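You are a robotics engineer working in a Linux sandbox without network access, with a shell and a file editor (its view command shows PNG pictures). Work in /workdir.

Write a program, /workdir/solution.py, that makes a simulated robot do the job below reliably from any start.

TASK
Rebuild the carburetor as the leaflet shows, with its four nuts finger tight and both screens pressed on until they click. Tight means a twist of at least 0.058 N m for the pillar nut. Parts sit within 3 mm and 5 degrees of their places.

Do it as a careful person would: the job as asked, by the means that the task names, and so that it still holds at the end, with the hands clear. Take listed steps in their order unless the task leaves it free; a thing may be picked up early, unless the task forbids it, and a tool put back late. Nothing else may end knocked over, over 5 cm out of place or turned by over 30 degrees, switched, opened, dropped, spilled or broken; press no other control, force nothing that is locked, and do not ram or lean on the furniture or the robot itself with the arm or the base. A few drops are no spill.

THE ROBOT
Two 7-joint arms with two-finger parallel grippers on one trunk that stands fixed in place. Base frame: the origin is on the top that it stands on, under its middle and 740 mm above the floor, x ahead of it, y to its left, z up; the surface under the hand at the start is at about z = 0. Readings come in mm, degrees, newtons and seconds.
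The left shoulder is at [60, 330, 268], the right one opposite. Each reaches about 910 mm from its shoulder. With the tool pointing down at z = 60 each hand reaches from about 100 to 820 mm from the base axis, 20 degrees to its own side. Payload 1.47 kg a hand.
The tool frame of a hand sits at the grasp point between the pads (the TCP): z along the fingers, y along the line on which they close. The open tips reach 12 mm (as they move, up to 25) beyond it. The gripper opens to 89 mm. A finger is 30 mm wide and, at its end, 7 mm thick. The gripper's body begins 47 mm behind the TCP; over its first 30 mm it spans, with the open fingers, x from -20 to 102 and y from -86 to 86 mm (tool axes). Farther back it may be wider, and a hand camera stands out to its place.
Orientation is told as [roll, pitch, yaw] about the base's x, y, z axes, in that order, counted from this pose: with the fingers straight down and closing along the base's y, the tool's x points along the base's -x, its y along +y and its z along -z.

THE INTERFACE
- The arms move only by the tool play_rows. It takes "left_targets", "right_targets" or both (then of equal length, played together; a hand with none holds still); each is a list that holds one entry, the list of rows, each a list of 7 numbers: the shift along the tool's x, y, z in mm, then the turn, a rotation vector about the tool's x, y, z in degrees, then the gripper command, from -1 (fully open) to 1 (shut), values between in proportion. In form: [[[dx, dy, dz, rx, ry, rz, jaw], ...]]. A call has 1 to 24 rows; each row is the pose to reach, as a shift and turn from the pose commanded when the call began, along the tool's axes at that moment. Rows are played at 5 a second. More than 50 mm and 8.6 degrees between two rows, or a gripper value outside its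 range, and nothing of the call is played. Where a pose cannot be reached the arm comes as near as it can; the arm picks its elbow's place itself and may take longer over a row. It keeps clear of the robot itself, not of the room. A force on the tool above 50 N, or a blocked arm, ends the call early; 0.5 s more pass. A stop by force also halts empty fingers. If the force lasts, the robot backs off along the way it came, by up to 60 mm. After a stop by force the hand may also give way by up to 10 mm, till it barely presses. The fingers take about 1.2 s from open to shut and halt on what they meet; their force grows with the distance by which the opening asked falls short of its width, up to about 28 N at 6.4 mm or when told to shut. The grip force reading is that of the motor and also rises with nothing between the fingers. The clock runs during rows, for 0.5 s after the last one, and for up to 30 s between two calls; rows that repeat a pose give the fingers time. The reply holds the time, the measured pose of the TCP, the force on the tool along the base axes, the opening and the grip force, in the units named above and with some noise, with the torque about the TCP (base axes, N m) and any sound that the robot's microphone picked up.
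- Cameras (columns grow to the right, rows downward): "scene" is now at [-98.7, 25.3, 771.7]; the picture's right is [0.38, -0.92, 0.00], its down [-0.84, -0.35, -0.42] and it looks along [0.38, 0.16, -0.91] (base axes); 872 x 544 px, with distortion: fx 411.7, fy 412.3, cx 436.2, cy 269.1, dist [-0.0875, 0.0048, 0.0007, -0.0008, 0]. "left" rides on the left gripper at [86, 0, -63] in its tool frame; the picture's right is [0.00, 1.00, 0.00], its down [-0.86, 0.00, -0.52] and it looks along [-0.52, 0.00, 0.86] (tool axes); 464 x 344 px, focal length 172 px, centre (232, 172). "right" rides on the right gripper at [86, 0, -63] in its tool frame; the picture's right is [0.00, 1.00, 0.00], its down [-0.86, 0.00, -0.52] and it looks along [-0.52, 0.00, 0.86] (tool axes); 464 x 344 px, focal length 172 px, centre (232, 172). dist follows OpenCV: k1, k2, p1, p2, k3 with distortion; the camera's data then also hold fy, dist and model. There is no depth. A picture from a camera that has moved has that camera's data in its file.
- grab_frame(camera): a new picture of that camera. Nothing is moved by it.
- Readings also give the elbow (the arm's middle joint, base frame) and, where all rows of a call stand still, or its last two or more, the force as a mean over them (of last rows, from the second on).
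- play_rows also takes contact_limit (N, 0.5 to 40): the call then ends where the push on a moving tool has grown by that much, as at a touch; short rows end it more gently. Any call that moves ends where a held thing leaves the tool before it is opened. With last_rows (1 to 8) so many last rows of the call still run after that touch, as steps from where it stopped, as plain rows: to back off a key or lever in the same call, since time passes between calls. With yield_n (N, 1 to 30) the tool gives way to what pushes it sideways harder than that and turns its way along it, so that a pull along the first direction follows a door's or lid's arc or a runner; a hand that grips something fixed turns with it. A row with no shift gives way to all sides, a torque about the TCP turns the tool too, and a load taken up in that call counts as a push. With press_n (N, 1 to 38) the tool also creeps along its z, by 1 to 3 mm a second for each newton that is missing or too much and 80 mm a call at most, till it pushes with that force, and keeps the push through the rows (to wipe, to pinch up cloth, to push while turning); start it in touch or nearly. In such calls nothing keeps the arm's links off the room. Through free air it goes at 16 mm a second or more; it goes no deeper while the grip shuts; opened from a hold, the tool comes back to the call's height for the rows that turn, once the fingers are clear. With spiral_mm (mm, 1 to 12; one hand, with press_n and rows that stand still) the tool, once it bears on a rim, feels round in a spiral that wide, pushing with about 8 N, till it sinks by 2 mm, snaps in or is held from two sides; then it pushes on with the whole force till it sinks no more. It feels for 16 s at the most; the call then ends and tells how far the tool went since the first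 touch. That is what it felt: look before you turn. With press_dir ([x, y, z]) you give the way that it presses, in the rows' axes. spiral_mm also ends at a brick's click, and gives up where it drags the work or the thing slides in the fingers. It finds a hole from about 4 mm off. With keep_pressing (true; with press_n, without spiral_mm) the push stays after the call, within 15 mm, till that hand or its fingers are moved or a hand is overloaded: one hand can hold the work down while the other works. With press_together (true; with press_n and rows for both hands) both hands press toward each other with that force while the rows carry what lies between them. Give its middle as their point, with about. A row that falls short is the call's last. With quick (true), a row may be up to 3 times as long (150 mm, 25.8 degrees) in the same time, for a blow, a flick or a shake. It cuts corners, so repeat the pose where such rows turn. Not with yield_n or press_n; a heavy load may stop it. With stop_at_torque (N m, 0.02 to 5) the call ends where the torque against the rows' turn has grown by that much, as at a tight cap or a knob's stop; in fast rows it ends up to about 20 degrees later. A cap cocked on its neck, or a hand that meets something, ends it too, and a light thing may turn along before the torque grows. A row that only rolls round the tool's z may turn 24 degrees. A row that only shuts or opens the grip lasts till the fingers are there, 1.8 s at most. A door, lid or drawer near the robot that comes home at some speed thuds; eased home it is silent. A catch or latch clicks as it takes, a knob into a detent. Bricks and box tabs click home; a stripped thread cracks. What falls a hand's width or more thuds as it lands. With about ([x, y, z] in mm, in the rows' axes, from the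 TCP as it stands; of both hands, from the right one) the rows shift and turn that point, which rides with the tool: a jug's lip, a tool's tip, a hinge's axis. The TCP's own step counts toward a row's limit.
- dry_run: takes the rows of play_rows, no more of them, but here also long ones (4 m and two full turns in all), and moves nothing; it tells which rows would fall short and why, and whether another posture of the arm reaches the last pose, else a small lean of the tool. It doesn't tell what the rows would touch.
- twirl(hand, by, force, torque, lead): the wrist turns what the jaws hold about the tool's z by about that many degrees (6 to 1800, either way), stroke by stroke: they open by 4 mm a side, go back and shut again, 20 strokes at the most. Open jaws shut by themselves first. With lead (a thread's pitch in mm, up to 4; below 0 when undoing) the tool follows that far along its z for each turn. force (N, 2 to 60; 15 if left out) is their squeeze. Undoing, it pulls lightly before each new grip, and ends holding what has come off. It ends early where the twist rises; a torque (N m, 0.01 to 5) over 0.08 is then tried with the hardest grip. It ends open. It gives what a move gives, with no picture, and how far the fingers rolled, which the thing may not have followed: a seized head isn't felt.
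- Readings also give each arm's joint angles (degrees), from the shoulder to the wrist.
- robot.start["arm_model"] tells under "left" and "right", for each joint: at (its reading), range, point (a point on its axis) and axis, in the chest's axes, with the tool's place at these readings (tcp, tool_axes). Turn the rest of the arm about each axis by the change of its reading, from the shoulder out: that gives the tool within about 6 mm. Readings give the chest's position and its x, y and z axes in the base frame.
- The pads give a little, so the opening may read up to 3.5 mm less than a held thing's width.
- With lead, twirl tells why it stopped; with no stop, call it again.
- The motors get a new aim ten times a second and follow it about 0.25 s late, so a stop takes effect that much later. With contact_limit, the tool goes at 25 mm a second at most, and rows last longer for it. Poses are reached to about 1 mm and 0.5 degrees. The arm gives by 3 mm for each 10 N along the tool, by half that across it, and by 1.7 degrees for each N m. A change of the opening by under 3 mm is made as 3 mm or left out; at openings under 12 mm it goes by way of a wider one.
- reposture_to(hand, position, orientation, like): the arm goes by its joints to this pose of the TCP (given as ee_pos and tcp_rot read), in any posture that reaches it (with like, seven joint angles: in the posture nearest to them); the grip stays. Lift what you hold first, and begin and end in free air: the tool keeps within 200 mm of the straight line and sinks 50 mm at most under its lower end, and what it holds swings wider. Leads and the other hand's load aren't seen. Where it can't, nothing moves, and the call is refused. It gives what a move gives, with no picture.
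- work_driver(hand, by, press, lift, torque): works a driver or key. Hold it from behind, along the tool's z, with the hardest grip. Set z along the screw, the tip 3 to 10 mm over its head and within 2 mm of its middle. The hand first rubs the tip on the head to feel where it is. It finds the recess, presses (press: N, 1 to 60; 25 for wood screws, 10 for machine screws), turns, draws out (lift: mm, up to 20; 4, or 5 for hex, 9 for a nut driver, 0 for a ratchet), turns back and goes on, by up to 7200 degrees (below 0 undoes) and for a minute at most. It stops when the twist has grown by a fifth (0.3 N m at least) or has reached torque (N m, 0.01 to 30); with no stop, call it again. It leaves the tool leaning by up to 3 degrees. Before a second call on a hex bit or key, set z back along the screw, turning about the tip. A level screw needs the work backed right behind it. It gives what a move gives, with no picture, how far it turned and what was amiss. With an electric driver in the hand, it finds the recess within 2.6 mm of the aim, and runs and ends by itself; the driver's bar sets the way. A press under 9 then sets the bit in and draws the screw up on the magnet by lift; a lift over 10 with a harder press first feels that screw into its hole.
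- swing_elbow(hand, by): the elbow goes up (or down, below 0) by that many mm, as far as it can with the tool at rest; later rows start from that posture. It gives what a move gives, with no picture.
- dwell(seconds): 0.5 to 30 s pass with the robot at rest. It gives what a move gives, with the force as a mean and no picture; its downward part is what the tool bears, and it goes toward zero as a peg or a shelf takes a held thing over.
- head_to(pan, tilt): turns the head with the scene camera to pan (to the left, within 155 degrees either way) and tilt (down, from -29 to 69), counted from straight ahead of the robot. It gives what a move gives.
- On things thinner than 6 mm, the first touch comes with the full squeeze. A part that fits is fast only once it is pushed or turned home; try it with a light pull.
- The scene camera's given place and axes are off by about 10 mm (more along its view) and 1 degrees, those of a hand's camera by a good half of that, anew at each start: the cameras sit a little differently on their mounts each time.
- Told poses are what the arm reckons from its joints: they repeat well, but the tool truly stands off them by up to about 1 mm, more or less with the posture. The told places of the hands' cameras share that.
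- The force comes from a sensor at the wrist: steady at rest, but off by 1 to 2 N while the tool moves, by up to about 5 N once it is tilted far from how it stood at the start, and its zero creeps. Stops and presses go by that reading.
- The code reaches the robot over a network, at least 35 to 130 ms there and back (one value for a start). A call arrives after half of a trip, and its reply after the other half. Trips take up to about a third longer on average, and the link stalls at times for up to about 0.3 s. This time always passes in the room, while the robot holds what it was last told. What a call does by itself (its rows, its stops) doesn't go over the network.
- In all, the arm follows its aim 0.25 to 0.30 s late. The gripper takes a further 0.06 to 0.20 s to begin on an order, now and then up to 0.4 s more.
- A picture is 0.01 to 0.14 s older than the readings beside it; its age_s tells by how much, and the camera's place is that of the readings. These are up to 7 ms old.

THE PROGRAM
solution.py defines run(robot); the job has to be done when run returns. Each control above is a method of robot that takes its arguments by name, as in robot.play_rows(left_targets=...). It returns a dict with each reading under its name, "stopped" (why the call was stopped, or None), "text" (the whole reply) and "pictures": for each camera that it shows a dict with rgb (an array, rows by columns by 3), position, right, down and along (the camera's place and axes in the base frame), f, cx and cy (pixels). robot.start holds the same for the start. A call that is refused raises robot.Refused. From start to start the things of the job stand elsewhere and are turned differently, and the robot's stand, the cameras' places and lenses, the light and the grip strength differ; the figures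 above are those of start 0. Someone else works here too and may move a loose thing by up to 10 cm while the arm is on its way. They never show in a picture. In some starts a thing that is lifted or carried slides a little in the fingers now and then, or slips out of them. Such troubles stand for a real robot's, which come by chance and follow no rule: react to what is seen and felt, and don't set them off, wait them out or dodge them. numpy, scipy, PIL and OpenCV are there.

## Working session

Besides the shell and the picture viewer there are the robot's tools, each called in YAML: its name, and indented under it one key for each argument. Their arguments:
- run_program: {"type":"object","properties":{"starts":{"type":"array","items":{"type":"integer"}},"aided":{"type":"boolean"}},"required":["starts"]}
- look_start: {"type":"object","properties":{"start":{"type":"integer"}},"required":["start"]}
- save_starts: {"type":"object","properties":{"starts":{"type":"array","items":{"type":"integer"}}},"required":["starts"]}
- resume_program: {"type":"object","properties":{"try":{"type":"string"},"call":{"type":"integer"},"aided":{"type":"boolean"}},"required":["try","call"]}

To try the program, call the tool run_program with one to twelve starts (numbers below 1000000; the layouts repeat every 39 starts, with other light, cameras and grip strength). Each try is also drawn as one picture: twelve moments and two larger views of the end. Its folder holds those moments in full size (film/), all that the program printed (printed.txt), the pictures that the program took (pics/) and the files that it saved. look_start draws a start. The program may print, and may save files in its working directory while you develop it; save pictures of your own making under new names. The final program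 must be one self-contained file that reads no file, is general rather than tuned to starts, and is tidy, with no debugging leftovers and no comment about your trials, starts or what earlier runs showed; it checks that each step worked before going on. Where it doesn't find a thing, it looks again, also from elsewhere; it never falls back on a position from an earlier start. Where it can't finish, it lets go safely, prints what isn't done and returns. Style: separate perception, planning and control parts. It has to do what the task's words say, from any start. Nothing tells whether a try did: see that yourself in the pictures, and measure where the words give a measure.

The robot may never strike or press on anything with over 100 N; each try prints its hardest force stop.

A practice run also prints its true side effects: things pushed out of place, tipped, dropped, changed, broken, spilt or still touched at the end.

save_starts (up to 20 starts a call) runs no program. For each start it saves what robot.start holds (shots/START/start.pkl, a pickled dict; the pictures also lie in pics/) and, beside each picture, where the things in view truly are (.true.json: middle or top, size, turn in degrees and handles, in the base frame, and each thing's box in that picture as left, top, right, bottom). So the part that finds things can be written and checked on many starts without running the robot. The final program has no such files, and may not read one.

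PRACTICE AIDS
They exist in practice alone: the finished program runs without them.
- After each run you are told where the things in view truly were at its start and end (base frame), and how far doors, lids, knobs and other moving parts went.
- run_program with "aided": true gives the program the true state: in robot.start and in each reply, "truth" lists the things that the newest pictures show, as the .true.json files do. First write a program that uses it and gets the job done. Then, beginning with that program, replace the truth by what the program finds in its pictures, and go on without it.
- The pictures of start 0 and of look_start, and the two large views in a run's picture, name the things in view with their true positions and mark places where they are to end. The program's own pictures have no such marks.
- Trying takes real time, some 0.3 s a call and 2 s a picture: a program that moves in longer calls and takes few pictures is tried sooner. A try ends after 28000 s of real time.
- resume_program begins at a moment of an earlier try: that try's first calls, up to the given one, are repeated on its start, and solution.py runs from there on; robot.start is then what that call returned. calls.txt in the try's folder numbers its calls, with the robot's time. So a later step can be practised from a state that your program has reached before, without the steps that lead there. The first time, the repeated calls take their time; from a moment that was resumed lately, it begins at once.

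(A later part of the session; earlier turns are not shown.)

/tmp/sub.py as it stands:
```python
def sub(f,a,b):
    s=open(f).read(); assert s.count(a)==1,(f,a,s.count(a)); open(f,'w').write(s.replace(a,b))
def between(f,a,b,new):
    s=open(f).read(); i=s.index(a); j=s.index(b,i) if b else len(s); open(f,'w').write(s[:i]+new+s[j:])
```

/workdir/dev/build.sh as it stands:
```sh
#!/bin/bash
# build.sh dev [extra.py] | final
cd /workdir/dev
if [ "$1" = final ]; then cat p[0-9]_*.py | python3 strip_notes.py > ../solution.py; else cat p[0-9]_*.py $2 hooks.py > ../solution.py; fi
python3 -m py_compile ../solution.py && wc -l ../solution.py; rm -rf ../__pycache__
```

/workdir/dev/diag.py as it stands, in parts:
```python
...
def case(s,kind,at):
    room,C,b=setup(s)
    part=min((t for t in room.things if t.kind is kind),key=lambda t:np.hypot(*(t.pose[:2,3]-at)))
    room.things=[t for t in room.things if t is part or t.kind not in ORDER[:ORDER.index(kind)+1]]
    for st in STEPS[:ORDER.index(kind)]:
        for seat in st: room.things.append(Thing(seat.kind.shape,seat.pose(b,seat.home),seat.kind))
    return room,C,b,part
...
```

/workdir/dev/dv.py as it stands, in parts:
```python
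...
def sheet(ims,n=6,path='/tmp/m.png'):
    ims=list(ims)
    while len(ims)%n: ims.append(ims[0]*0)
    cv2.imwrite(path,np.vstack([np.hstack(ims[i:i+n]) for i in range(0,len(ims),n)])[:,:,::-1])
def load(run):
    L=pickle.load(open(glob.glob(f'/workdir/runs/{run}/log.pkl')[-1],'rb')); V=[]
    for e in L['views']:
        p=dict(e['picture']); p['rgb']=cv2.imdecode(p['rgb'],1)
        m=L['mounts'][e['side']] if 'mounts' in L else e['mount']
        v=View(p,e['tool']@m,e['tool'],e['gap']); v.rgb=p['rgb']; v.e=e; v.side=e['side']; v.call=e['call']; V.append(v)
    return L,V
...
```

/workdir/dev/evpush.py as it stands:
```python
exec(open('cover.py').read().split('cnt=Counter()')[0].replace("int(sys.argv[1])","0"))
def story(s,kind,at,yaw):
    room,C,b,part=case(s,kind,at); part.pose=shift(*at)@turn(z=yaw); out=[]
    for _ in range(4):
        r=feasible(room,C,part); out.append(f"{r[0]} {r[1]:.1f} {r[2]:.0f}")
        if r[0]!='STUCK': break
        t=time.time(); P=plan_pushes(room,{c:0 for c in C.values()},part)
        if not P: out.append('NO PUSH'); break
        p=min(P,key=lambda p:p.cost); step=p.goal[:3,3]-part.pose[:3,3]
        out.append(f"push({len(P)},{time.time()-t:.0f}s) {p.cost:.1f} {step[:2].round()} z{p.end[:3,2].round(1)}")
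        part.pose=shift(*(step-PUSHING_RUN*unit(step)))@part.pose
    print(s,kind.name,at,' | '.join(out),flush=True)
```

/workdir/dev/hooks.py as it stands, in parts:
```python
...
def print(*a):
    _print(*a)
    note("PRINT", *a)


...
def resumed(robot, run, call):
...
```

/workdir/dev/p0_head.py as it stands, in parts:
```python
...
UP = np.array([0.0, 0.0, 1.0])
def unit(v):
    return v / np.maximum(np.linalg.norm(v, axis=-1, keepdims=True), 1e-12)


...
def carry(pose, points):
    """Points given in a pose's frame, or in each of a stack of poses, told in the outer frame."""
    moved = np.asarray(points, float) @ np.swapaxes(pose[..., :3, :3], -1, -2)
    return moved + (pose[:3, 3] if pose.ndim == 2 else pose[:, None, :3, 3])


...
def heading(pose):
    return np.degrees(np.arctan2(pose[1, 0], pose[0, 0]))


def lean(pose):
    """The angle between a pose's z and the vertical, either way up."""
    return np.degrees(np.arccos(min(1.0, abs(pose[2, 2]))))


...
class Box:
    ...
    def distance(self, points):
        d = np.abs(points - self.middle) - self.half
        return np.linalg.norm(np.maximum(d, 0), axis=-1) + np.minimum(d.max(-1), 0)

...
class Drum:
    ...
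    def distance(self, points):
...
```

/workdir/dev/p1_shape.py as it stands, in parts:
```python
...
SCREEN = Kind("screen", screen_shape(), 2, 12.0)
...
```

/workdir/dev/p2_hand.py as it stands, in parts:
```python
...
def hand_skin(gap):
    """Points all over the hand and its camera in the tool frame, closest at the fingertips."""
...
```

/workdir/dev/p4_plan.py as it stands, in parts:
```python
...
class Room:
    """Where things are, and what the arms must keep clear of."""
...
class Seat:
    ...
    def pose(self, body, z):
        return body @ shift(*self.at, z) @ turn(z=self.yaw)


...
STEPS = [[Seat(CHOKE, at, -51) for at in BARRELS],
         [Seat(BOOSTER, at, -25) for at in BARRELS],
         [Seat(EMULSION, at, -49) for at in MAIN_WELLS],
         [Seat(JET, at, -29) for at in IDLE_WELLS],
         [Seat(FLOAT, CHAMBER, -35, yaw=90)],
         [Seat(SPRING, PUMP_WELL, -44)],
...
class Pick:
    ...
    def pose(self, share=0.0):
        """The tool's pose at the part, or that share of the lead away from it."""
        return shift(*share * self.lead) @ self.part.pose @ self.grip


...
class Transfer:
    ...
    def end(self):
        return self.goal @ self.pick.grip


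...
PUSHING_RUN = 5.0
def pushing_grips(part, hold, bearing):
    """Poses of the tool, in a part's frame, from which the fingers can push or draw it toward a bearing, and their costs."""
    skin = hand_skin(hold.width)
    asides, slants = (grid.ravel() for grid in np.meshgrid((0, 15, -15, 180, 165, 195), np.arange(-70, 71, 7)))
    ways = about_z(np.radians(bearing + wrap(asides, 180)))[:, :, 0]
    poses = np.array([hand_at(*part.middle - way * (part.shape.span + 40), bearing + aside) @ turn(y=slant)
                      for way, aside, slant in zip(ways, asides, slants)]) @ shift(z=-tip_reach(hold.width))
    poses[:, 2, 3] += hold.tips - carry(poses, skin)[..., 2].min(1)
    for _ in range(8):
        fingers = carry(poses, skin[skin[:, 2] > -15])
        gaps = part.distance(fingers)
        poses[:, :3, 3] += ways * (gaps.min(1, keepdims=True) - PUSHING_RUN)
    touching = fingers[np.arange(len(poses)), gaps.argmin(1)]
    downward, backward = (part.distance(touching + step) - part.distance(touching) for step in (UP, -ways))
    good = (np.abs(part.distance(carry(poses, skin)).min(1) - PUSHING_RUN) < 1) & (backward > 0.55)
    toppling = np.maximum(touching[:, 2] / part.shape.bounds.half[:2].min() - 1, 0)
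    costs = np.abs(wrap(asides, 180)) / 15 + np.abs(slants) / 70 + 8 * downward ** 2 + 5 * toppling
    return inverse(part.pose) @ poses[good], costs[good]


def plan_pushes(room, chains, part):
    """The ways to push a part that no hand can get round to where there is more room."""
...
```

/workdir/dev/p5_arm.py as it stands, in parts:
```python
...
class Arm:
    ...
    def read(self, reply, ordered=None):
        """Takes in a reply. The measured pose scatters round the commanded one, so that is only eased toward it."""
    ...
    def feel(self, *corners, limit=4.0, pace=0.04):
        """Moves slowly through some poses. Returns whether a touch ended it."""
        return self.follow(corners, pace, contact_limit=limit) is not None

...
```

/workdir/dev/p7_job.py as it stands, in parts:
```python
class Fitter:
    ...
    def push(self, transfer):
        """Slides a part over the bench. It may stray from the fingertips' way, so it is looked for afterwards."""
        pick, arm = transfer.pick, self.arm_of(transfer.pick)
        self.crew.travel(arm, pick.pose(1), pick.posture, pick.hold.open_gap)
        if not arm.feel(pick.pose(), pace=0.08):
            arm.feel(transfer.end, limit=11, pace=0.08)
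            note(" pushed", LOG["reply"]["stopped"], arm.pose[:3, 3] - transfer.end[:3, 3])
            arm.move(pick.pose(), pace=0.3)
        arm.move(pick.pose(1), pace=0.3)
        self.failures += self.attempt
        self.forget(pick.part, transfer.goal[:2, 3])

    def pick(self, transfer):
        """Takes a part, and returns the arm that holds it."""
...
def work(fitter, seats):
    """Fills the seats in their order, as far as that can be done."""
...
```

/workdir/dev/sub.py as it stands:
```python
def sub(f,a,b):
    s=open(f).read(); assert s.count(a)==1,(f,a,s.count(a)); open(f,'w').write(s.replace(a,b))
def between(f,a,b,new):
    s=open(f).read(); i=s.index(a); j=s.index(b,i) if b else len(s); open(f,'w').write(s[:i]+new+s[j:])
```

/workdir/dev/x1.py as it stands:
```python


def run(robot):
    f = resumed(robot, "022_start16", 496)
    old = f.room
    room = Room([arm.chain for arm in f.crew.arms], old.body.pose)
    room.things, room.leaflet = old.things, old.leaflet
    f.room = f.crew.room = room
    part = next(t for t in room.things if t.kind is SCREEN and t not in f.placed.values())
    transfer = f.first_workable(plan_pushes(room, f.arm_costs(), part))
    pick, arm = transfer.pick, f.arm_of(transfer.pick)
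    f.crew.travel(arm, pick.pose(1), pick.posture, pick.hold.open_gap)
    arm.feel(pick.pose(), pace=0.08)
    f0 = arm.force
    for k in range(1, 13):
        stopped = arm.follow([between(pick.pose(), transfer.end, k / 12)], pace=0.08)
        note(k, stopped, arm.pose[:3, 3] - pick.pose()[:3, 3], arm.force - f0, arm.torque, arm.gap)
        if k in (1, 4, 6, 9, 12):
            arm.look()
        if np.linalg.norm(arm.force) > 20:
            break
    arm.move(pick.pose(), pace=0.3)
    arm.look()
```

View /tmp/m.png

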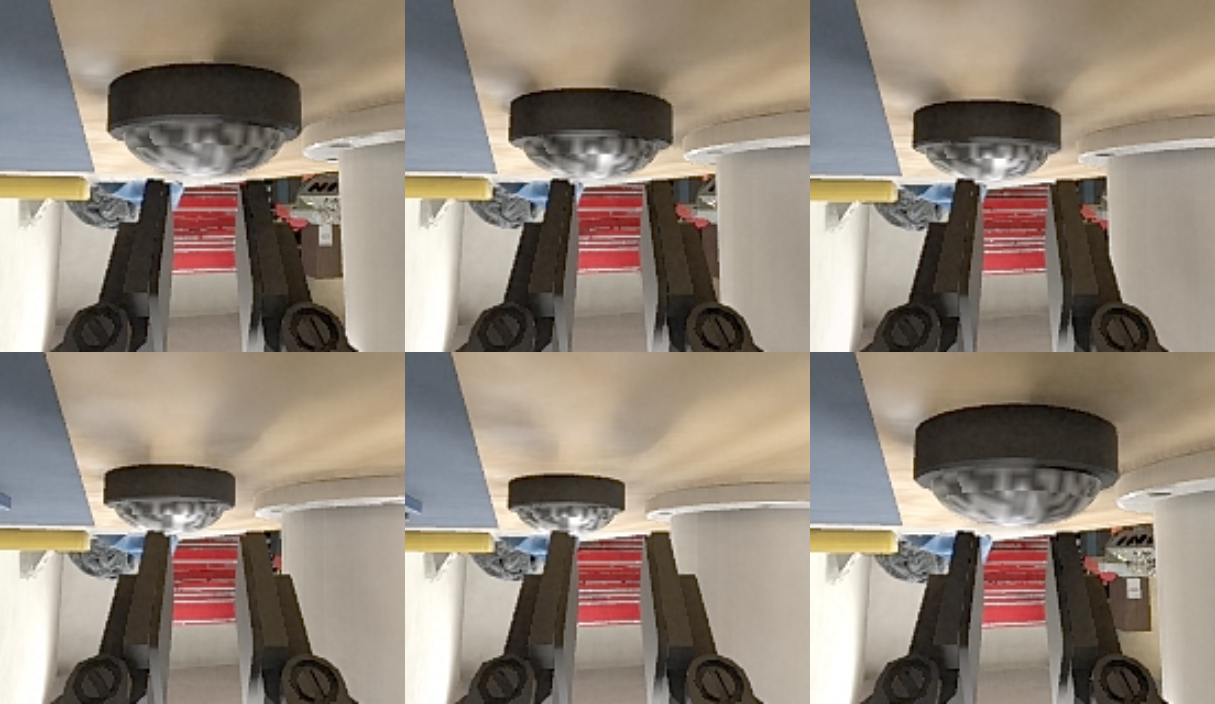

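```bash
cd /workdir/dev; cat > /tmp/a.py <<'EOF'
exec(open('sub.py').read())
sub('p4_plan.py',"    good = (np.abs(part.distance(carry(poses, skin)).min(1) - PUSHING_RUN) < 1) & (backward > 0.55)\n",
"    good = (gaps.min(1) < PUSHING_RUN + 1) & (part.distance(carry(poses, skin)).min(1) > PUSHING_RUN - 1) & (backward > 0.55)\n")
EOF
python3 - < /tmp/a.py; ./build.sh dev x1.py
cat > /tmp/b.py <<'EOF'
exec(open('evpush.py').read())
room,C,b,part=case(16,SCREEN,(172,315))
t=time.time(); P=plan_pushes(room,{c:0 for c in C.values()},part); print(time.time()-t,len(P),part.pose[:3,3],b[:3,3],heading(b))
for p in sorted(P,key=lambda p:p.cost)[:15]:
    S=carry(p.pick.pose(),hand_skin(20)); d=part.distance(S); way=unit(p.goal[:3,3]-part.pose[:3,3])
    run=next((k for k in range(60) if part.distance(S+k*way).min()<0),None)
    print(round(p.cost,1),round(p.pick.cost,1),p.pick.chain.shoulder[1],(p.goal[:3,3]-part.pose[:3,3]).round(),round(lean(p.end)),p.end[:3,2].round(2),p.pick.lead.round(),(S[d.argmin()]-part.pose[:3,3]).round(),run)
EOF
python3 - < /tmp/b.py
```

```text
2442 ../solution.py
13.126165390014648 15 [172.49 315.43  -0.69] [305.11 325.39 118.  ] 0.014323658749081064
-0.7 10.5 330.1 [ -0. -80.   0.] 49 [-0.2   0.73 -0.66] [ 2. -7. 17.] [ 7. 10. 24.] None
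1.7 4.7 330.1 [11. 65.  0.] 63 [-0.08  0.89 -0.45] [ 0.  0. 33.] [ 12. -30.  13.] 7
2.8 5.8 330.1 [11. 65.  0.] 70 [-0.08  0.94 -0.34] [ 0.  0. 30.] [ 12. -31.  13.] 7
4.3 6.3 330.1 [ 0. 66.  0.] 70 [-0.24  0.91 -0.34] [  4. -15.   5.] [ -1. -33.  13.] 7
4.6 5.5 330.1 [ 9. 53.  0.] 49 [-0.07  0.75 -0.66] [ 0.  0. 33.] [ 12. -30.  14.] 7
5.2 6.0 330.1 [  5. -28.   0.] 70 [-0.08 -0.94 -0.34] [ 1.  9. 13.] [-7. 32. 13.] 7
5.7 4.9 330.1 [12. 34.  0.] 63 [ 0.08  0.89 -0.45] [ 0.  0. 33.] [  7. -32.  13.] 7
6.4 6.8 330.1 [ -5. -28.   0.] 63 [-0.15 -0.88 -0.45] [ 2. 14.  7.] [15. 29. 13.] 7
6.8 5.0 330.1 [-9. 53.  0.] 70 [-0.16  0.93 -0.34] [ 2. -9. 13.] [ -4. -33.  13.] 7
6.9 6.2 330.1 [15. 41.  0.] 70 [ 0.08  0.94 -0.34] [ 0.  0. 30.] [  7. -32.  13.] 7
7.5 7.5 330.1 [ -5. -28.   0.] 70 [-0.16 -0.93 -0.34] [ 3. 15.  5.] [-4. 33. 13.] 7
8.5 7.9 330.1 [12. 34.  0.] 56 [ 0.07  0.83 -0.56] [ 0.  0. 33.] [-12. -29.  16.] 8
9.6 8.1 330.1 [-23.  62.   0.] 70 [-0.32  0.88 -0.34] [  5. -14.   5.] [ 20. -26.  13.] 7
10.4 8.6 330.1 [-23.  62.   0.] 63 [-0.3   0.84 -0.45] [  5. -13.   7.] [ 20. -26.  13.] 7
16.7 13.1 -329.9 [-23.  62.   0.] 63 [-0.3   0.84 -0.45] [  5. -13.   7.] [ 20. -26.  13.] 7
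```

```bash
cd /workdir/dev; cat > /tmp/a.py <<'EOF'
exec(open('sub.py').read())
between('p4_plan.py',"    downward, backward =","    toppling =",'''    downward = part.distance(touching + UP) - part.distance(touching)
    meets = np.min([part.distance(fingers + run * ways[:, None]).min(1) for run in PUSHING_RUN + np.arange(1, 6)], axis=0) < 0
    good = meets & (part.distance(carry(poses, skin)).min(1) > PUSHING_RUN - 1)
''')
EOF
python3 - < /tmp/a.py; ./build.sh dev x1.py; python3 - < /tmp/b.py | head -4
```

```text
2443 ../solution.py
15.358132362365723 14 [172.49 315.43  -0.69] [305.11 325.39 118.  ] 0.014323658749081064
1.7 4.7 330.1 [11. 65.  0.] 63 [-0.08  0.89 -0.45] [ 0.  0. 33.] [ 12. -30.  13.] 7
2.8 5.8 330.1 [11. 65.  0.] 70 [-0.08  0.94 -0.34] [ 0.  0. 30.] [ 12. -31.  13.] 7
4.3 6.3 330.1 [ 0. 66.  0.] 70 [-0.24  0.91 -0.34] [  4. -15.   5.] [ -1. -33.  13.] 7
```

resume_program:
  try: "022_start16"
  call: 496

```text
start 16: the program ran to its end; ended at 1990 s after 24 calls; force stops 0; side effects: none; picture: runs/030_start16/film.png
truly, at the start (base frame, mm): choke tube middle [278.0, 194.0, 13.0], turned -68.0 degrees; choke tube middle [53.0, 94.0, 13.0], turned 164.0 degrees; booster venturi middle [301.0, 72.0, 12.0], turned 105.0 degrees; booster venturi middle [373.0, 450.0, 12.0], turned -128.0 degrees; emulsion tube middle [480.0, 221.0, 28.0], turned -83.0 degrees; emulsion tube middle [486.0, 175.0, 28.0], turned -74.0 degrees; idle jet middle [398.0, 127.0, 14.0], turned -1.0 degrees; fuel float middle [380.0, -24.0, 17.0], turned 6.0 degrees; pump spring middle [221.0, 23.0, 10.0], turned 22.0 degrees; pump plunger middle [103.0, 85.0, 18.0], turned -27.0 degrees; carburetor cover middle [210.0, 520.0, 17.0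], turned 132.0 degrees; air trumpet middle [269.0, 718.0, 18.0], turned 36.0 degrees; air trumpet middle [452.0, 658.0, 18.0], turned -88.0 degrees; pillar nut middle [351.0, 643.0, 25.0], turned -128.0 degrees; pillar nut middle [418.0, 248.0, 25.0], turned 118.0 degrees; pillar nut middle [375.0, 551.0, 25.0], turned 153.0 degrees
truly, at the end (base frame, mm): booster venturi middle [305.0, 280.0, 105.0], turned -90.0 degrees; pump plunger middle [377.0, 281.0, 112.0], turned 49.0 degrees; carburetor cover middle [325.0, 325.0, 135.0], turned -90.0 degrees; air trumpet middle [305.0, 280.0, 142.0], turned -90.0 degrees; air trumpet middle [305.0, 370.0, 142.0], turned -89.0 degrees; pillar nut middle [347.0, 370.0, 153.0], turned -159.0 degrees; pillar nut middle [263.0, 280.0, 153.0], turned 80.0 degrees; pillar nut middle [263.0, 370.0, 153.0], turned 142.0 degrees; pillar nut middle [347.0, 280.0, 153.0], turned -159.0 degrees; gauze screen middle [182.0, 373.0, 12.0], turned 1.0 degrees; gauze screen middle [305.0, 370.0, 165.0], turned -94.0 degrees; bearing bridge middle [330.0, -720.0, 10.0], turned -88.0 degrees; bearing bridge middle [330.0, -775.0, 10.0], turned -92.0 degrees; jet block middle [489.0, 153.0, 11.0], turned -83.0 degrees; camshaft rest middle [365.0, -617.0, 17.0], turned 0.0 degrees; bridge nut middle [250.0, -105.0, 9.0], turned 90.0 degrees
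```

```bash
cd /workdir/dev; cut -c1-200 ../runs/030_start16/notes.txt; python3 - <<'EOF'
exec(open('dv.py').read())
L,V=load('030_start16')
sheet([cv2.resize((255*(v.rgb[110:270,140:324]/255.)**.6).astype(np.uint8),None,fx=2.2,fy=2.2) for v in V[-6:]],3)
EOF
```

```text
[498 0s] PLAN screen [173. 315.] left 1.81 4.84 lean 63 63 lead [ 0.  0. 33.] gap 20 to [184. 380.  -1.] [ 105.   73. -135.  151.   42.   94.  -85.]
[502 1968s] 1 None [ 0.8   5.49 -0.05] [0.2 0.1 0. ] [-0.45  0.04  0.19] 19.5
[504 1970s] 2 None [2.5  9.89 0.35] [-0.7 -2.   3.5] [-0.41  0.11  0.24] 20.1
[505 1972s] 3 None [ 2.8  16.79  0.75] [ 0.3 -1.   2.2] [-0.42  0.09  0.23] 19.5
[506 1973s] 4 None [ 4.   21.49  0.15] [ 0.4 -0.6  0.9] [-0.4   0.06  0.18] 19.5
[508 1975s] 5 None [ 4.5  27.19  0.25] [ 0.6 -1.3  2.2] [-0.39  0.08  0.22] 19.5
[509 1977s] 6 None [ 6.2  32.39  0.05] [ 0.  -0.8  1.6] [-0.41  0.07  0.2 ] 19.5
[511 1979s] 7 None [ 6.8  37.39  0.05] [ 0.2 -2.   2.9] [-0.42  0.07  0.2 ] 19.5
[512 1980s] 8 None [ 7.7  43.09  0.35] [ 0.4 -2.6  3.5] [-0.4   0.1   0.24] 19.5
[513 1982s] 9 None [ 9.1  48.59  0.05] [ 0.4 -1.8  2.8] [-0.4   0.08  0.2 ] 19.5
[515 1984s] 10 None [ 9.8  54.19 -0.15] [ 0.  -2.4  3.7] [-0.4   0.09  0.22] 19.5
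[516 1986s] 11 None [10.2  59.99 -0.05] [ 0.3 -1.   1.6] [-0.42  0.06  0.19] 19.5
[517 1987s] 12 None [11.2  64.49 -0.05] [ 0.6 -1.9  2.5] [-0.37  0.1   0.25] 19.5
[520 1990s] real 69.18 cpu 12.04 wall 10:15:39
```

```bash
cd /workdir/dev; cat > /tmp/a.py <<'EOF'
exec(open('sub.py').read())
sub('p7_job.py',"arm.feel(transfer.end, limit=11, pace=0.08)","arm.feel(transfer.end, limit=20)")
open('x1.py','w').write('''

def run(robot):
    f = resumed(robot, "022_start16", 496)
    old = f.room
    room = Room([arm.chain for arm in f.crew.arms], old.body.pose)
    room.things, room.leaflet = old.things, old.leaflet
    f.room = f.crew.room = room
    work(f, [seat for step in STEPS for seat in step if seat not in f.placed])
''')
EOF
python3 - < /tmp/a.py; ./build.sh dev x1.py
```

```text
2429 ../solution.py
```

resume_program:
  try: "022_start16"
  call: 496

```text
start 16: the program ran to its end; ended at 2290 s after 236 calls; force stops 0; side effects: none; picture: runs/031_start16/film.png
truly, at the start (base frame, mm): choke tube middle [278.0, 194.0, 13.0], turned -68.0 degrees; choke tube middle [53.0, 94.0, 13.0], turned 164.0 degrees; booster venturi middle [301.0, 72.0, 12.0], turned 105.0 degrees; booster venturi middle [373.0, 450.0, 12.0], turned -128.0 degrees; emulsion tube middle [480.0, 221.0, 28.0], turned -83.0 degrees; emulsion tube middle [486.0, 175.0, 28.0], turned -74.0 degrees; idle jet middle [398.0, 127.0, 14.0], turned -1.0 degrees; fuel float middle [380.0, -24.0, 17.0], turned 6.0 degrees; pump spring middle [221.0, 23.0, 10.0], turned 22.0 degrees; pump plunger middle [103.0, 85.0, 18.0], turned -27.0 degrees; carburetor cover middle [210.0, 520.0, 17.0], turned 132.0 degrees; air trumpet middle [269.0, 718.0, 18.0], turned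 36.0 degrees; air trumpet middle [452.0, 658.0, 18.0], turned -88.0 degrees; pillar nut middle [351.0, 643.0, 25.0], turned -128.0 degrees; pillar nut middle [418.0, 248.0, 25.0], turned 118.0 degrees; pillar nut middle [375.0, 551.0, 25.0], turned 153.0 degrees
truly, at the end (base frame, mm): booster venturi middle [305.0, 280.0, 105.0], turned -90.0 degrees; pump plunger middle [377.0, 281.0, 112.0], turned 49.0 degrees; carburetor cover middle [325.0, 325.0, 135.0], turned -90.0 degrees; air trumpet middle [305.0, 280.0, 142.0], turned -90.0 degrees; air trumpet middle [305.0, 370.0, 142.0], turned -89.0 degrees; pillar nut middle [347.0, 370.0, 153.0], turned -159.0 degrees; pillar nut middle [263.0, 280.0, 153.0], turned 80.0 degrees; pillar nut middle [263.0, 370.0, 153.0], turned 142.0 degrees; pillar nut middle [347.0, 280.0, 153.0], turned -159.0 degrees; gauze screen middle [183.0, 374.0, 12.0], turned 0.0 degrees; gauze screen middle [305.0, 370.0, 165.0], turned -94.0 degrees; bearing bridge middle [330.0, -720.0, 10.0], turned -88.0 degrees; bearing bridge middle [330.0, -775.0, 10.0], turned -92.0 degrees; camshaft rest middle [365.0, -617.0, 17.0], turned 0.0 degrees; yellow tray middle [345.0, 943.0, 18.0], turned -90.0 degrees; nut block middle [465.0, 560.0, 8.0], turned -90.0 degrees
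Setback: the screen can't be reached.
Setback: the screen can't be reached.
Setback: the screen can't be reached.
Setback: the screen can't be reached.
Setback: the screen can't be reached.
Setback: the screen can't be reached.
Stopped: the screen could not be fitted. Not done: screen.
```

```bash
cd /workdir/dev; cut -c1-200 ../runs/031_start16/notes.txt
```

```text
[498 0s] PLAN screen [173. 315.] left 13.81 4.84 lean 63 63 lead [ 0.  0. 33.] gap 20 to [184. 380.  -1.] [ 105.   73. -135.  151.   42.   94.  -85.]
[503 1981s]  pushed None [0.14 0.6  0.75]
[515 2003s]   suspects screen [(np.float64(0.85), array([183., 374.]))]
[527 2022s]   recognise screen [182.56 374.43] 6 [(np.float64(0.83), 0)]
[527 2022s] FOUND screen [182.71 374.33   9.45] 0 0.83
[528 2022s]   dry run: left hand would fall short: row 6, 7, 8 (row 6: joint 3 at its end (1 is at the shoulder); short by 10.0 mm and 16.0 degrees; another posture of the arm reaches the last pose)
[529 2022s]   dry run: left hand would fall short: row 6, 7, 8 (row 6: joint 3 at its end (1 is at the shoulder); short by 10.0 mm and 16.0 degrees; another posture of the arm reaches the last pose)
[530 2028s] UNWIND left [  10.    59.8 -117.   105.    52.6  104.7   56.2] [-60.24  -7.31  -4.51 109.8   -0.44  77.77  99.  ]
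[532 2031s]   dry run: left hand would fall short: row 20, 21, 22, 23, 24 (row 20: the arm would meet the robot's body; short by 3.0 mm and 1.0 degrees; another posture of the arm reaches the last pos
[534 2031s]   dry run: left hand would fall short: row 21, 22, 23, 24 (row 21: joint 1 at its end (1 is at the shoulder); short by 9.0 mm and 2.0 degrees; another posture of the arm reaches the last p
[536 2031s]   dry run: left hand would fall short: row 18, 19, 20, 21, 22, 23, 24 (row 18: joint 1 at its end (1 is at the shoulder); short by 6.0 mm and 1.0 degrees; another posture of the arm reache
[538 2031s]   dry run: left hand would fall short: row 21, 22, 23, 24 (row 21: joint 1 at its end (1 is at the shoulder); short by 21.0 mm and 0.0 degrees; another posture of the arm reaches the last 
[540 2031s]   dry run: left hand would fall short: row 22, 23, 24 (row 22: joint 1 at its end (1 is at the shoulder); short by 11.0 mm and 0.0 degrees; another posture of the arm reaches the last pose
[542 2031s]   dry run: left hand would fall short: row 17, 18, 19, 20, 21, 22, 23, 24 (row 17: joint 1 at its end (1 is at the shoulder); short by 17.0 mm and 6.0 degrees; another posture of the arm r
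[544 2031s]   dry run: left hand would fall short: row 17, 18, 19, 20, 21, 22, 23, 24 (row 17: joint 1 at its end (1 is at the shoulder); short by 4.0 mm and 1.0 degrees; another posture of the arm re
[546 2031s]   dry run: left hand would fall short: row 20, 21, 22, 23, 24 (row 20: joint 1 at its end (1 is at the shoulder); short by 15.0 mm and 0.0 degrees; another posture of the arm reaches the l
[548 2031s]   dry run: left hand would fall short: row 8, 9, 10, 11, 12, 13, 14, 22, 23, 24 (row 8: the arm would meet the robot's body; short by 5.0 mm and 20.0 degrees; another posture of the arm re
[549 2031s]   dry run: left hand would fall short: row 8, 9, 10, 11 (row 8: the arm would meet the robot's body; short by 5.0 mm and 20.0 degrees; another posture of the arm reaches the last pose)
[550 2031s]   dry run: left hand would fall short: row 18, 19, 20, 21, 22, 23, 24 (row 18: joint 1, 7 at its end (1 is at the shoulder); short by 10.0 mm and 4.0 degrees; another posture of the arm re
[551 2031s] PRINT Setback: the screen can't be reached.
[551 2031s] SETBACK [245.8 729.7 319.7] 29.7
[564 2056s]   suspects screen [(np.float64(0.84), array([183., 374.]))]
[576 2074s]   recognise screen [182.83 374.46] 6 [(np.float64(0.83), 0)]
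[576 2074s] FOUND screen [182.87 374.32   9.78] 0 0.8
[577 2074s]   dry run: left hand would fall short: row 8, 9, 10, 11, 12, 13, 14, 15, 16, 17, 18, 19, 20, 21, 22, 23, 24 (row 8: the arm would meet the robot's body; short by 1.0 mm and 24.0 degrees; a
[578 2074s]   dry run: left hand would fall short: row 8, 9, 10, 11 (row 8: the arm would meet the robot's body; short by 1.0 mm and 24.0 degrees; another posture of the arm reaches the last pose)
[579 2074s]   dry run: left hand would fall short: row 8, 10, 11, 12, 13, 22, 23, 24 (row 8: the arm would meet the robot's body; short by 1.0 mm and 9.0 degrees; another posture of the arm reaches th
[580 2074s]   dry run: left hand would fall short: row 8, 10, 11 (row 8: the arm would meet the robot's body; short by 1.0 mm and 9.0 degrees; another posture of the arm reaches the last pose)
[581 2074s]   dry run: left hand would fall short: row 9, 10, 11, 12, 13, 14, 15, 16, 17, 18, 19, 20, 21, 22, 23, 24 (row 9: the arm would meet the robot's body; short by 0.0 mm and 13.0 degrees; anot
[582 2074s]   dry run: left hand would fall short: row 9, 10, 11 (row 9: the arm would meet the robot's body; short by 0.0 mm and 13.0 degrees; another posture of the arm reaches the last pose)
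[582 2074s] PRINT Setback: the screen can't be reached.
[582 2074s] SETBACK [200.  434.5 184.9] 29.7
[595 2098s]   suspects screen [(np.float64(0.84), array([183., 375.])), (np.float64(0.26), array([186., 388.]))]
[607 2117s]   recognise screen [182.81 374.6 ] 6 [(np.float64(0.82), 0)]
[607 2117s] FOUND screen [182.82 374.41   9.8 ] 0 0.76
[608 2117s]   dry run: left hand would fall short: row 9, 10, 11, 12, 13, 14, 15, 16, 17, 18, 19, 20, 21, 22 (row 9: the arm would meet the robot's body; short by 1.0 mm and 14.0 degrees; another post
[609 2117s]   dry run: left hand would fall short: row 9, 10, 11 (row 9: the arm would meet the robot's body; short by 1.0 mm and 14.0 degrees; another posture of the arm reaches the last pose)
[610 2117s]   dry run: left hand would fall short: row 10, 11, 12, 13, 22 (row 10: the arm would meet the robot's body; short by 328.0 mm and 16.0 degrees; another posture of the arm reaches the last 
[611 2117s]   dry run: left hand would fall short: row 10, 11 (row 10: the arm would meet the robot's body; short by 328.0 mm and 16.0 degrees; another posture of the arm reaches the last pose)
[612 2117s]   dry run: left hand would fall short: row 9, 10, 11, 12, 13, 20, 21, 22, 23, 24 (row 9: the arm would meet the robot's body; short by 0.0 mm and 18.0 degrees; another posture of the arm r
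[613 2117s]   dry run: left hand would fall short: row 9, 10, 11 (row 9: the arm would meet the robot's body; short by 0.0 mm and 18.0 degrees; another posture of the arm reaches the last pose)
[613 2117s] PRINT Setback: the screen can't be reached.
[613 2117s] SETBACK [199.4 434.1 184.7] 29.7
[626 2141s]   suspects screen [(np.float64(0.85), array([183., 374.]))]
[638 2159s]   recognise screen [182.86 374.49] 6 [(np.float64(0.83), 0)]
[638 2159s] FOUND screen [182.89 374.39   9.6 ] 0 0.74
[639 2159s]   dry run: left hand would fall short: row 8, 9, 10, 11, 12, 13, 14, 15, 16, 17, 18, 19, 20, 21, 22 (row 8: the arm would meet the robot's body; short by 1.0 mm and 24.0 degrees; another p
[640 2159s]   dry run: left hand would fall short: row 8, 9, 10, 11 (row 8: the arm would meet the robot's body; short by 1.0 mm and 24.0 degrees; another posture of the arm reaches the last pose)
[641 2159s]   dry run: left hand would fall short: row 8, 9, 10, 11, 12, 13, 22, 23, 24 (row 8: the arm would meet the robot's body; short by 1.0 mm and 19.0 degrees; another posture of the arm reache
[642 2159s]   dry run: left hand would fall short: row 8, 9, 10, 11 (row 8: the arm would meet the robot's body; short by 1.0 mm and 19.0 degrees; another posture of the arm reaches the last pose)
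[643 2159s]   dry run: left hand would fall short: row 9, 10, 11, 12, 13, 20, 21, 22, 23, 24 (row 9: the arm would meet the robot's body; short by 0.0 mm and 14.0 degrees; another posture of the arm r
[644 2159s]   dry run: left hand would fall short: row 9, 10, 11 (row 9: the arm would meet the robot's body; short by 0.0 mm and 14.0 degrees; another posture of the arm reaches the last pose)
[644 2159s] PRINT Setback: the screen can't be reached.
[644 2159s] SETBACK [200.3 434.7 185.4] 29.7
[657 2184s]   suspects screen [(np.float64(0.84), array([183., 375.]))]
[669 2202s]   recognise screen [182.73 374.59] 6 [(np.float64(0.83), 0)]
[669 2202s] FOUND screen [182.91 374.36   9.55] 0 0.71
[670 2202s]   dry run: left hand would fall short: row 9, 10, 11, 12, 13, 14, 15, 16, 17, 18, 19, 20, 21, 22 (row 9: the arm would meet the robot's body; short by 1.0 mm and 14.0 degrees; another post
[671 2202s]   dry run: left hand would fall short: row 9, 10, 11 (row 9: the arm would meet the robot's body; short by 1.0 mm and 14.0 degrees; another posture of the arm reaches the last pose)
[672 2202s]   dry run: left hand would fall short: row 10, 11, 12, 13, 22 (row 10: the arm would meet the robot's body; short by 328.0 mm and 15.0 degrees; another posture of the arm reaches the last 
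[673 2202s]   dry run: left hand would fall short: row 10, 11 (row 10: the arm would meet the robot's body; short by 328.0 mm and 15.0 degrees; another posture of the arm reaches the last pose)
[674 2202s]   dry run: left hand would fall short: row 9, 10, 11, 12, 13, 15, 16, 17, 18, 19, 20, 21, 22, 23, 24 (row 9: the arm would meet the robot's body; short by 0.0 mm and 18.0 degrees; another 
[675 2202s]   dry run: left hand would fall short: row 9, 10, 11 (row 9: the arm would meet the robot's body; short by 0.0 mm and 18.0 degrees; another posture of the arm reaches the last pose)
[675 2202s] PRINT Setback: the screen can't be reached.
[675 2202s] SETBACK [200.2 434.7 185.1] 29.7
[688 2226s]   suspects screen [(np.float64(0.85), array([183., 375.]))]
[700 2244s]   recognise screen [182.82 374.54] 6 [(np.float64(0.83), 0)]
[700 2244s] FOUND screen [182.89 374.54   9.73] 0 0.68
[701 2244s]   dry run: left hand would fall short: row 8, 9, 10, 11, 12, 13, 14, 15, 16, 17, 18, 19, 20, 21, 22, 23, 24 (row 8: the arm would meet the robot's body; short by 1.0 mm and 24.0 degrees; a
[702 2244s]   dry run: left hand would fall short: row 8, 9, 10, 11 (row 8: the arm would meet the robot's body; short by 1.0 mm and 24.0 degrees; another posture of the arm reaches the last pose)
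[703 2244s]   dry run: left hand would fall short: row 8, 10, 11, 12, 13, 22, 23, 24 (row 8: the arm would meet the robot's body; short by 1.0 mm and 7.0 degrees; another posture of the arm reaches th
[704 2244s]   dry run: left hand would fall short: row 8, 10, 11 (row 8: the arm would meet the robot's body; short by 1.0 mm and 7.0 degrees; another posture of the arm reaches the last pose)
[705 2244s]   dry run: left hand would fall short: row 9, 10, 11, 12, 13, 20, 21, 22, 23, 24 (row 9: the arm would meet the robot's body; short by 0.0 mm and 14.0 degrees; another posture of the arm r
[706 2244s]   dry run: left hand would fall short: row 9, 10, 11 (row 9: the arm would meet the robot's body; short by 0.0 mm and 14.0 degrees; another posture of the arm reaches the last pose)
[706 2244s] PRINT Setback: the screen can't be reached.
[706 2244s] SETBACK [200.1 434.  184.5] 29.7
[719 2269s]   suspects screen [(np.float64(0.85), array([183., 375.]))]
[731 2287s]   recognise screen [182.85 374.7 ] 6 [(np.float64(0.85), 0)]
[731 2287s] FOUND screen [182.84 374.47   9.62] 0 0.67
[731 2287s] PRINT Stopped: the screen could not be fitted. Not done: screen.
[732 2290s] real 611.27 cpu 48.76 wall 10:27:59
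```

```bash
cd /workdir; wc -l dev/p*.py; ls dev runs | head -150
```

```text
   130 dev/p0_head.py
   267 dev/p1_shape.py
    38 dev/p2_hand.py
   524 dev/p3_view.py
   654 dev/p4_plan.py
   160 dev/p5_arm.py
   151 dev/p6_crew.py
   376 dev/p7_job.py
  2300 total
dev:
base0.py
build.sh
cover.py
cover2.py
det.py
diag.py
dv.py
evall.py
evdet.py
evlie.py
evplan.py
evpush.py
fake.py
geo.py
hooks.py
hov.py
ik.py
kin0.py
lie.py
old
p0_head.py
p1_shape.py
p2_hand.py
p3_view.py
p4_plan.py
p5_arm.py
p6_crew.py
p7_job.py
stock
sub.py
x1.py

runs:
002_start1
003_start0
004_start0
005_start0
006_start0
007_start0
008_start0
008_start11
008_start6
008_start9
009_start0
009_start1
009_start12
009_start15
009_start17
009_start18
009_start2
009_start3
009_start4
009_start5
009_start7
009_start8
010_start4
010_start6
011_start4
012_start4
013_start12
013_start2
013_start4
013_start8
014_start8
015_start0
015_start12
015_start2
015_start4
015_start7
015_start8
016_start4
017_start4
018_start4
019_start12
019_start15
019_start4
019_start7
020_start4
021_start0
021_start10
021_start13
021_start14
021_start16
021_start19
021_start2
021_start5
022_start0
022_start1
022_start10
022_start11
022_start13
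022_start16
022_start18
022_start5
023_start16
024_start0
025_start16
026_start16
027_start16
028_start16
029_start16
030_start16
031_start16
```

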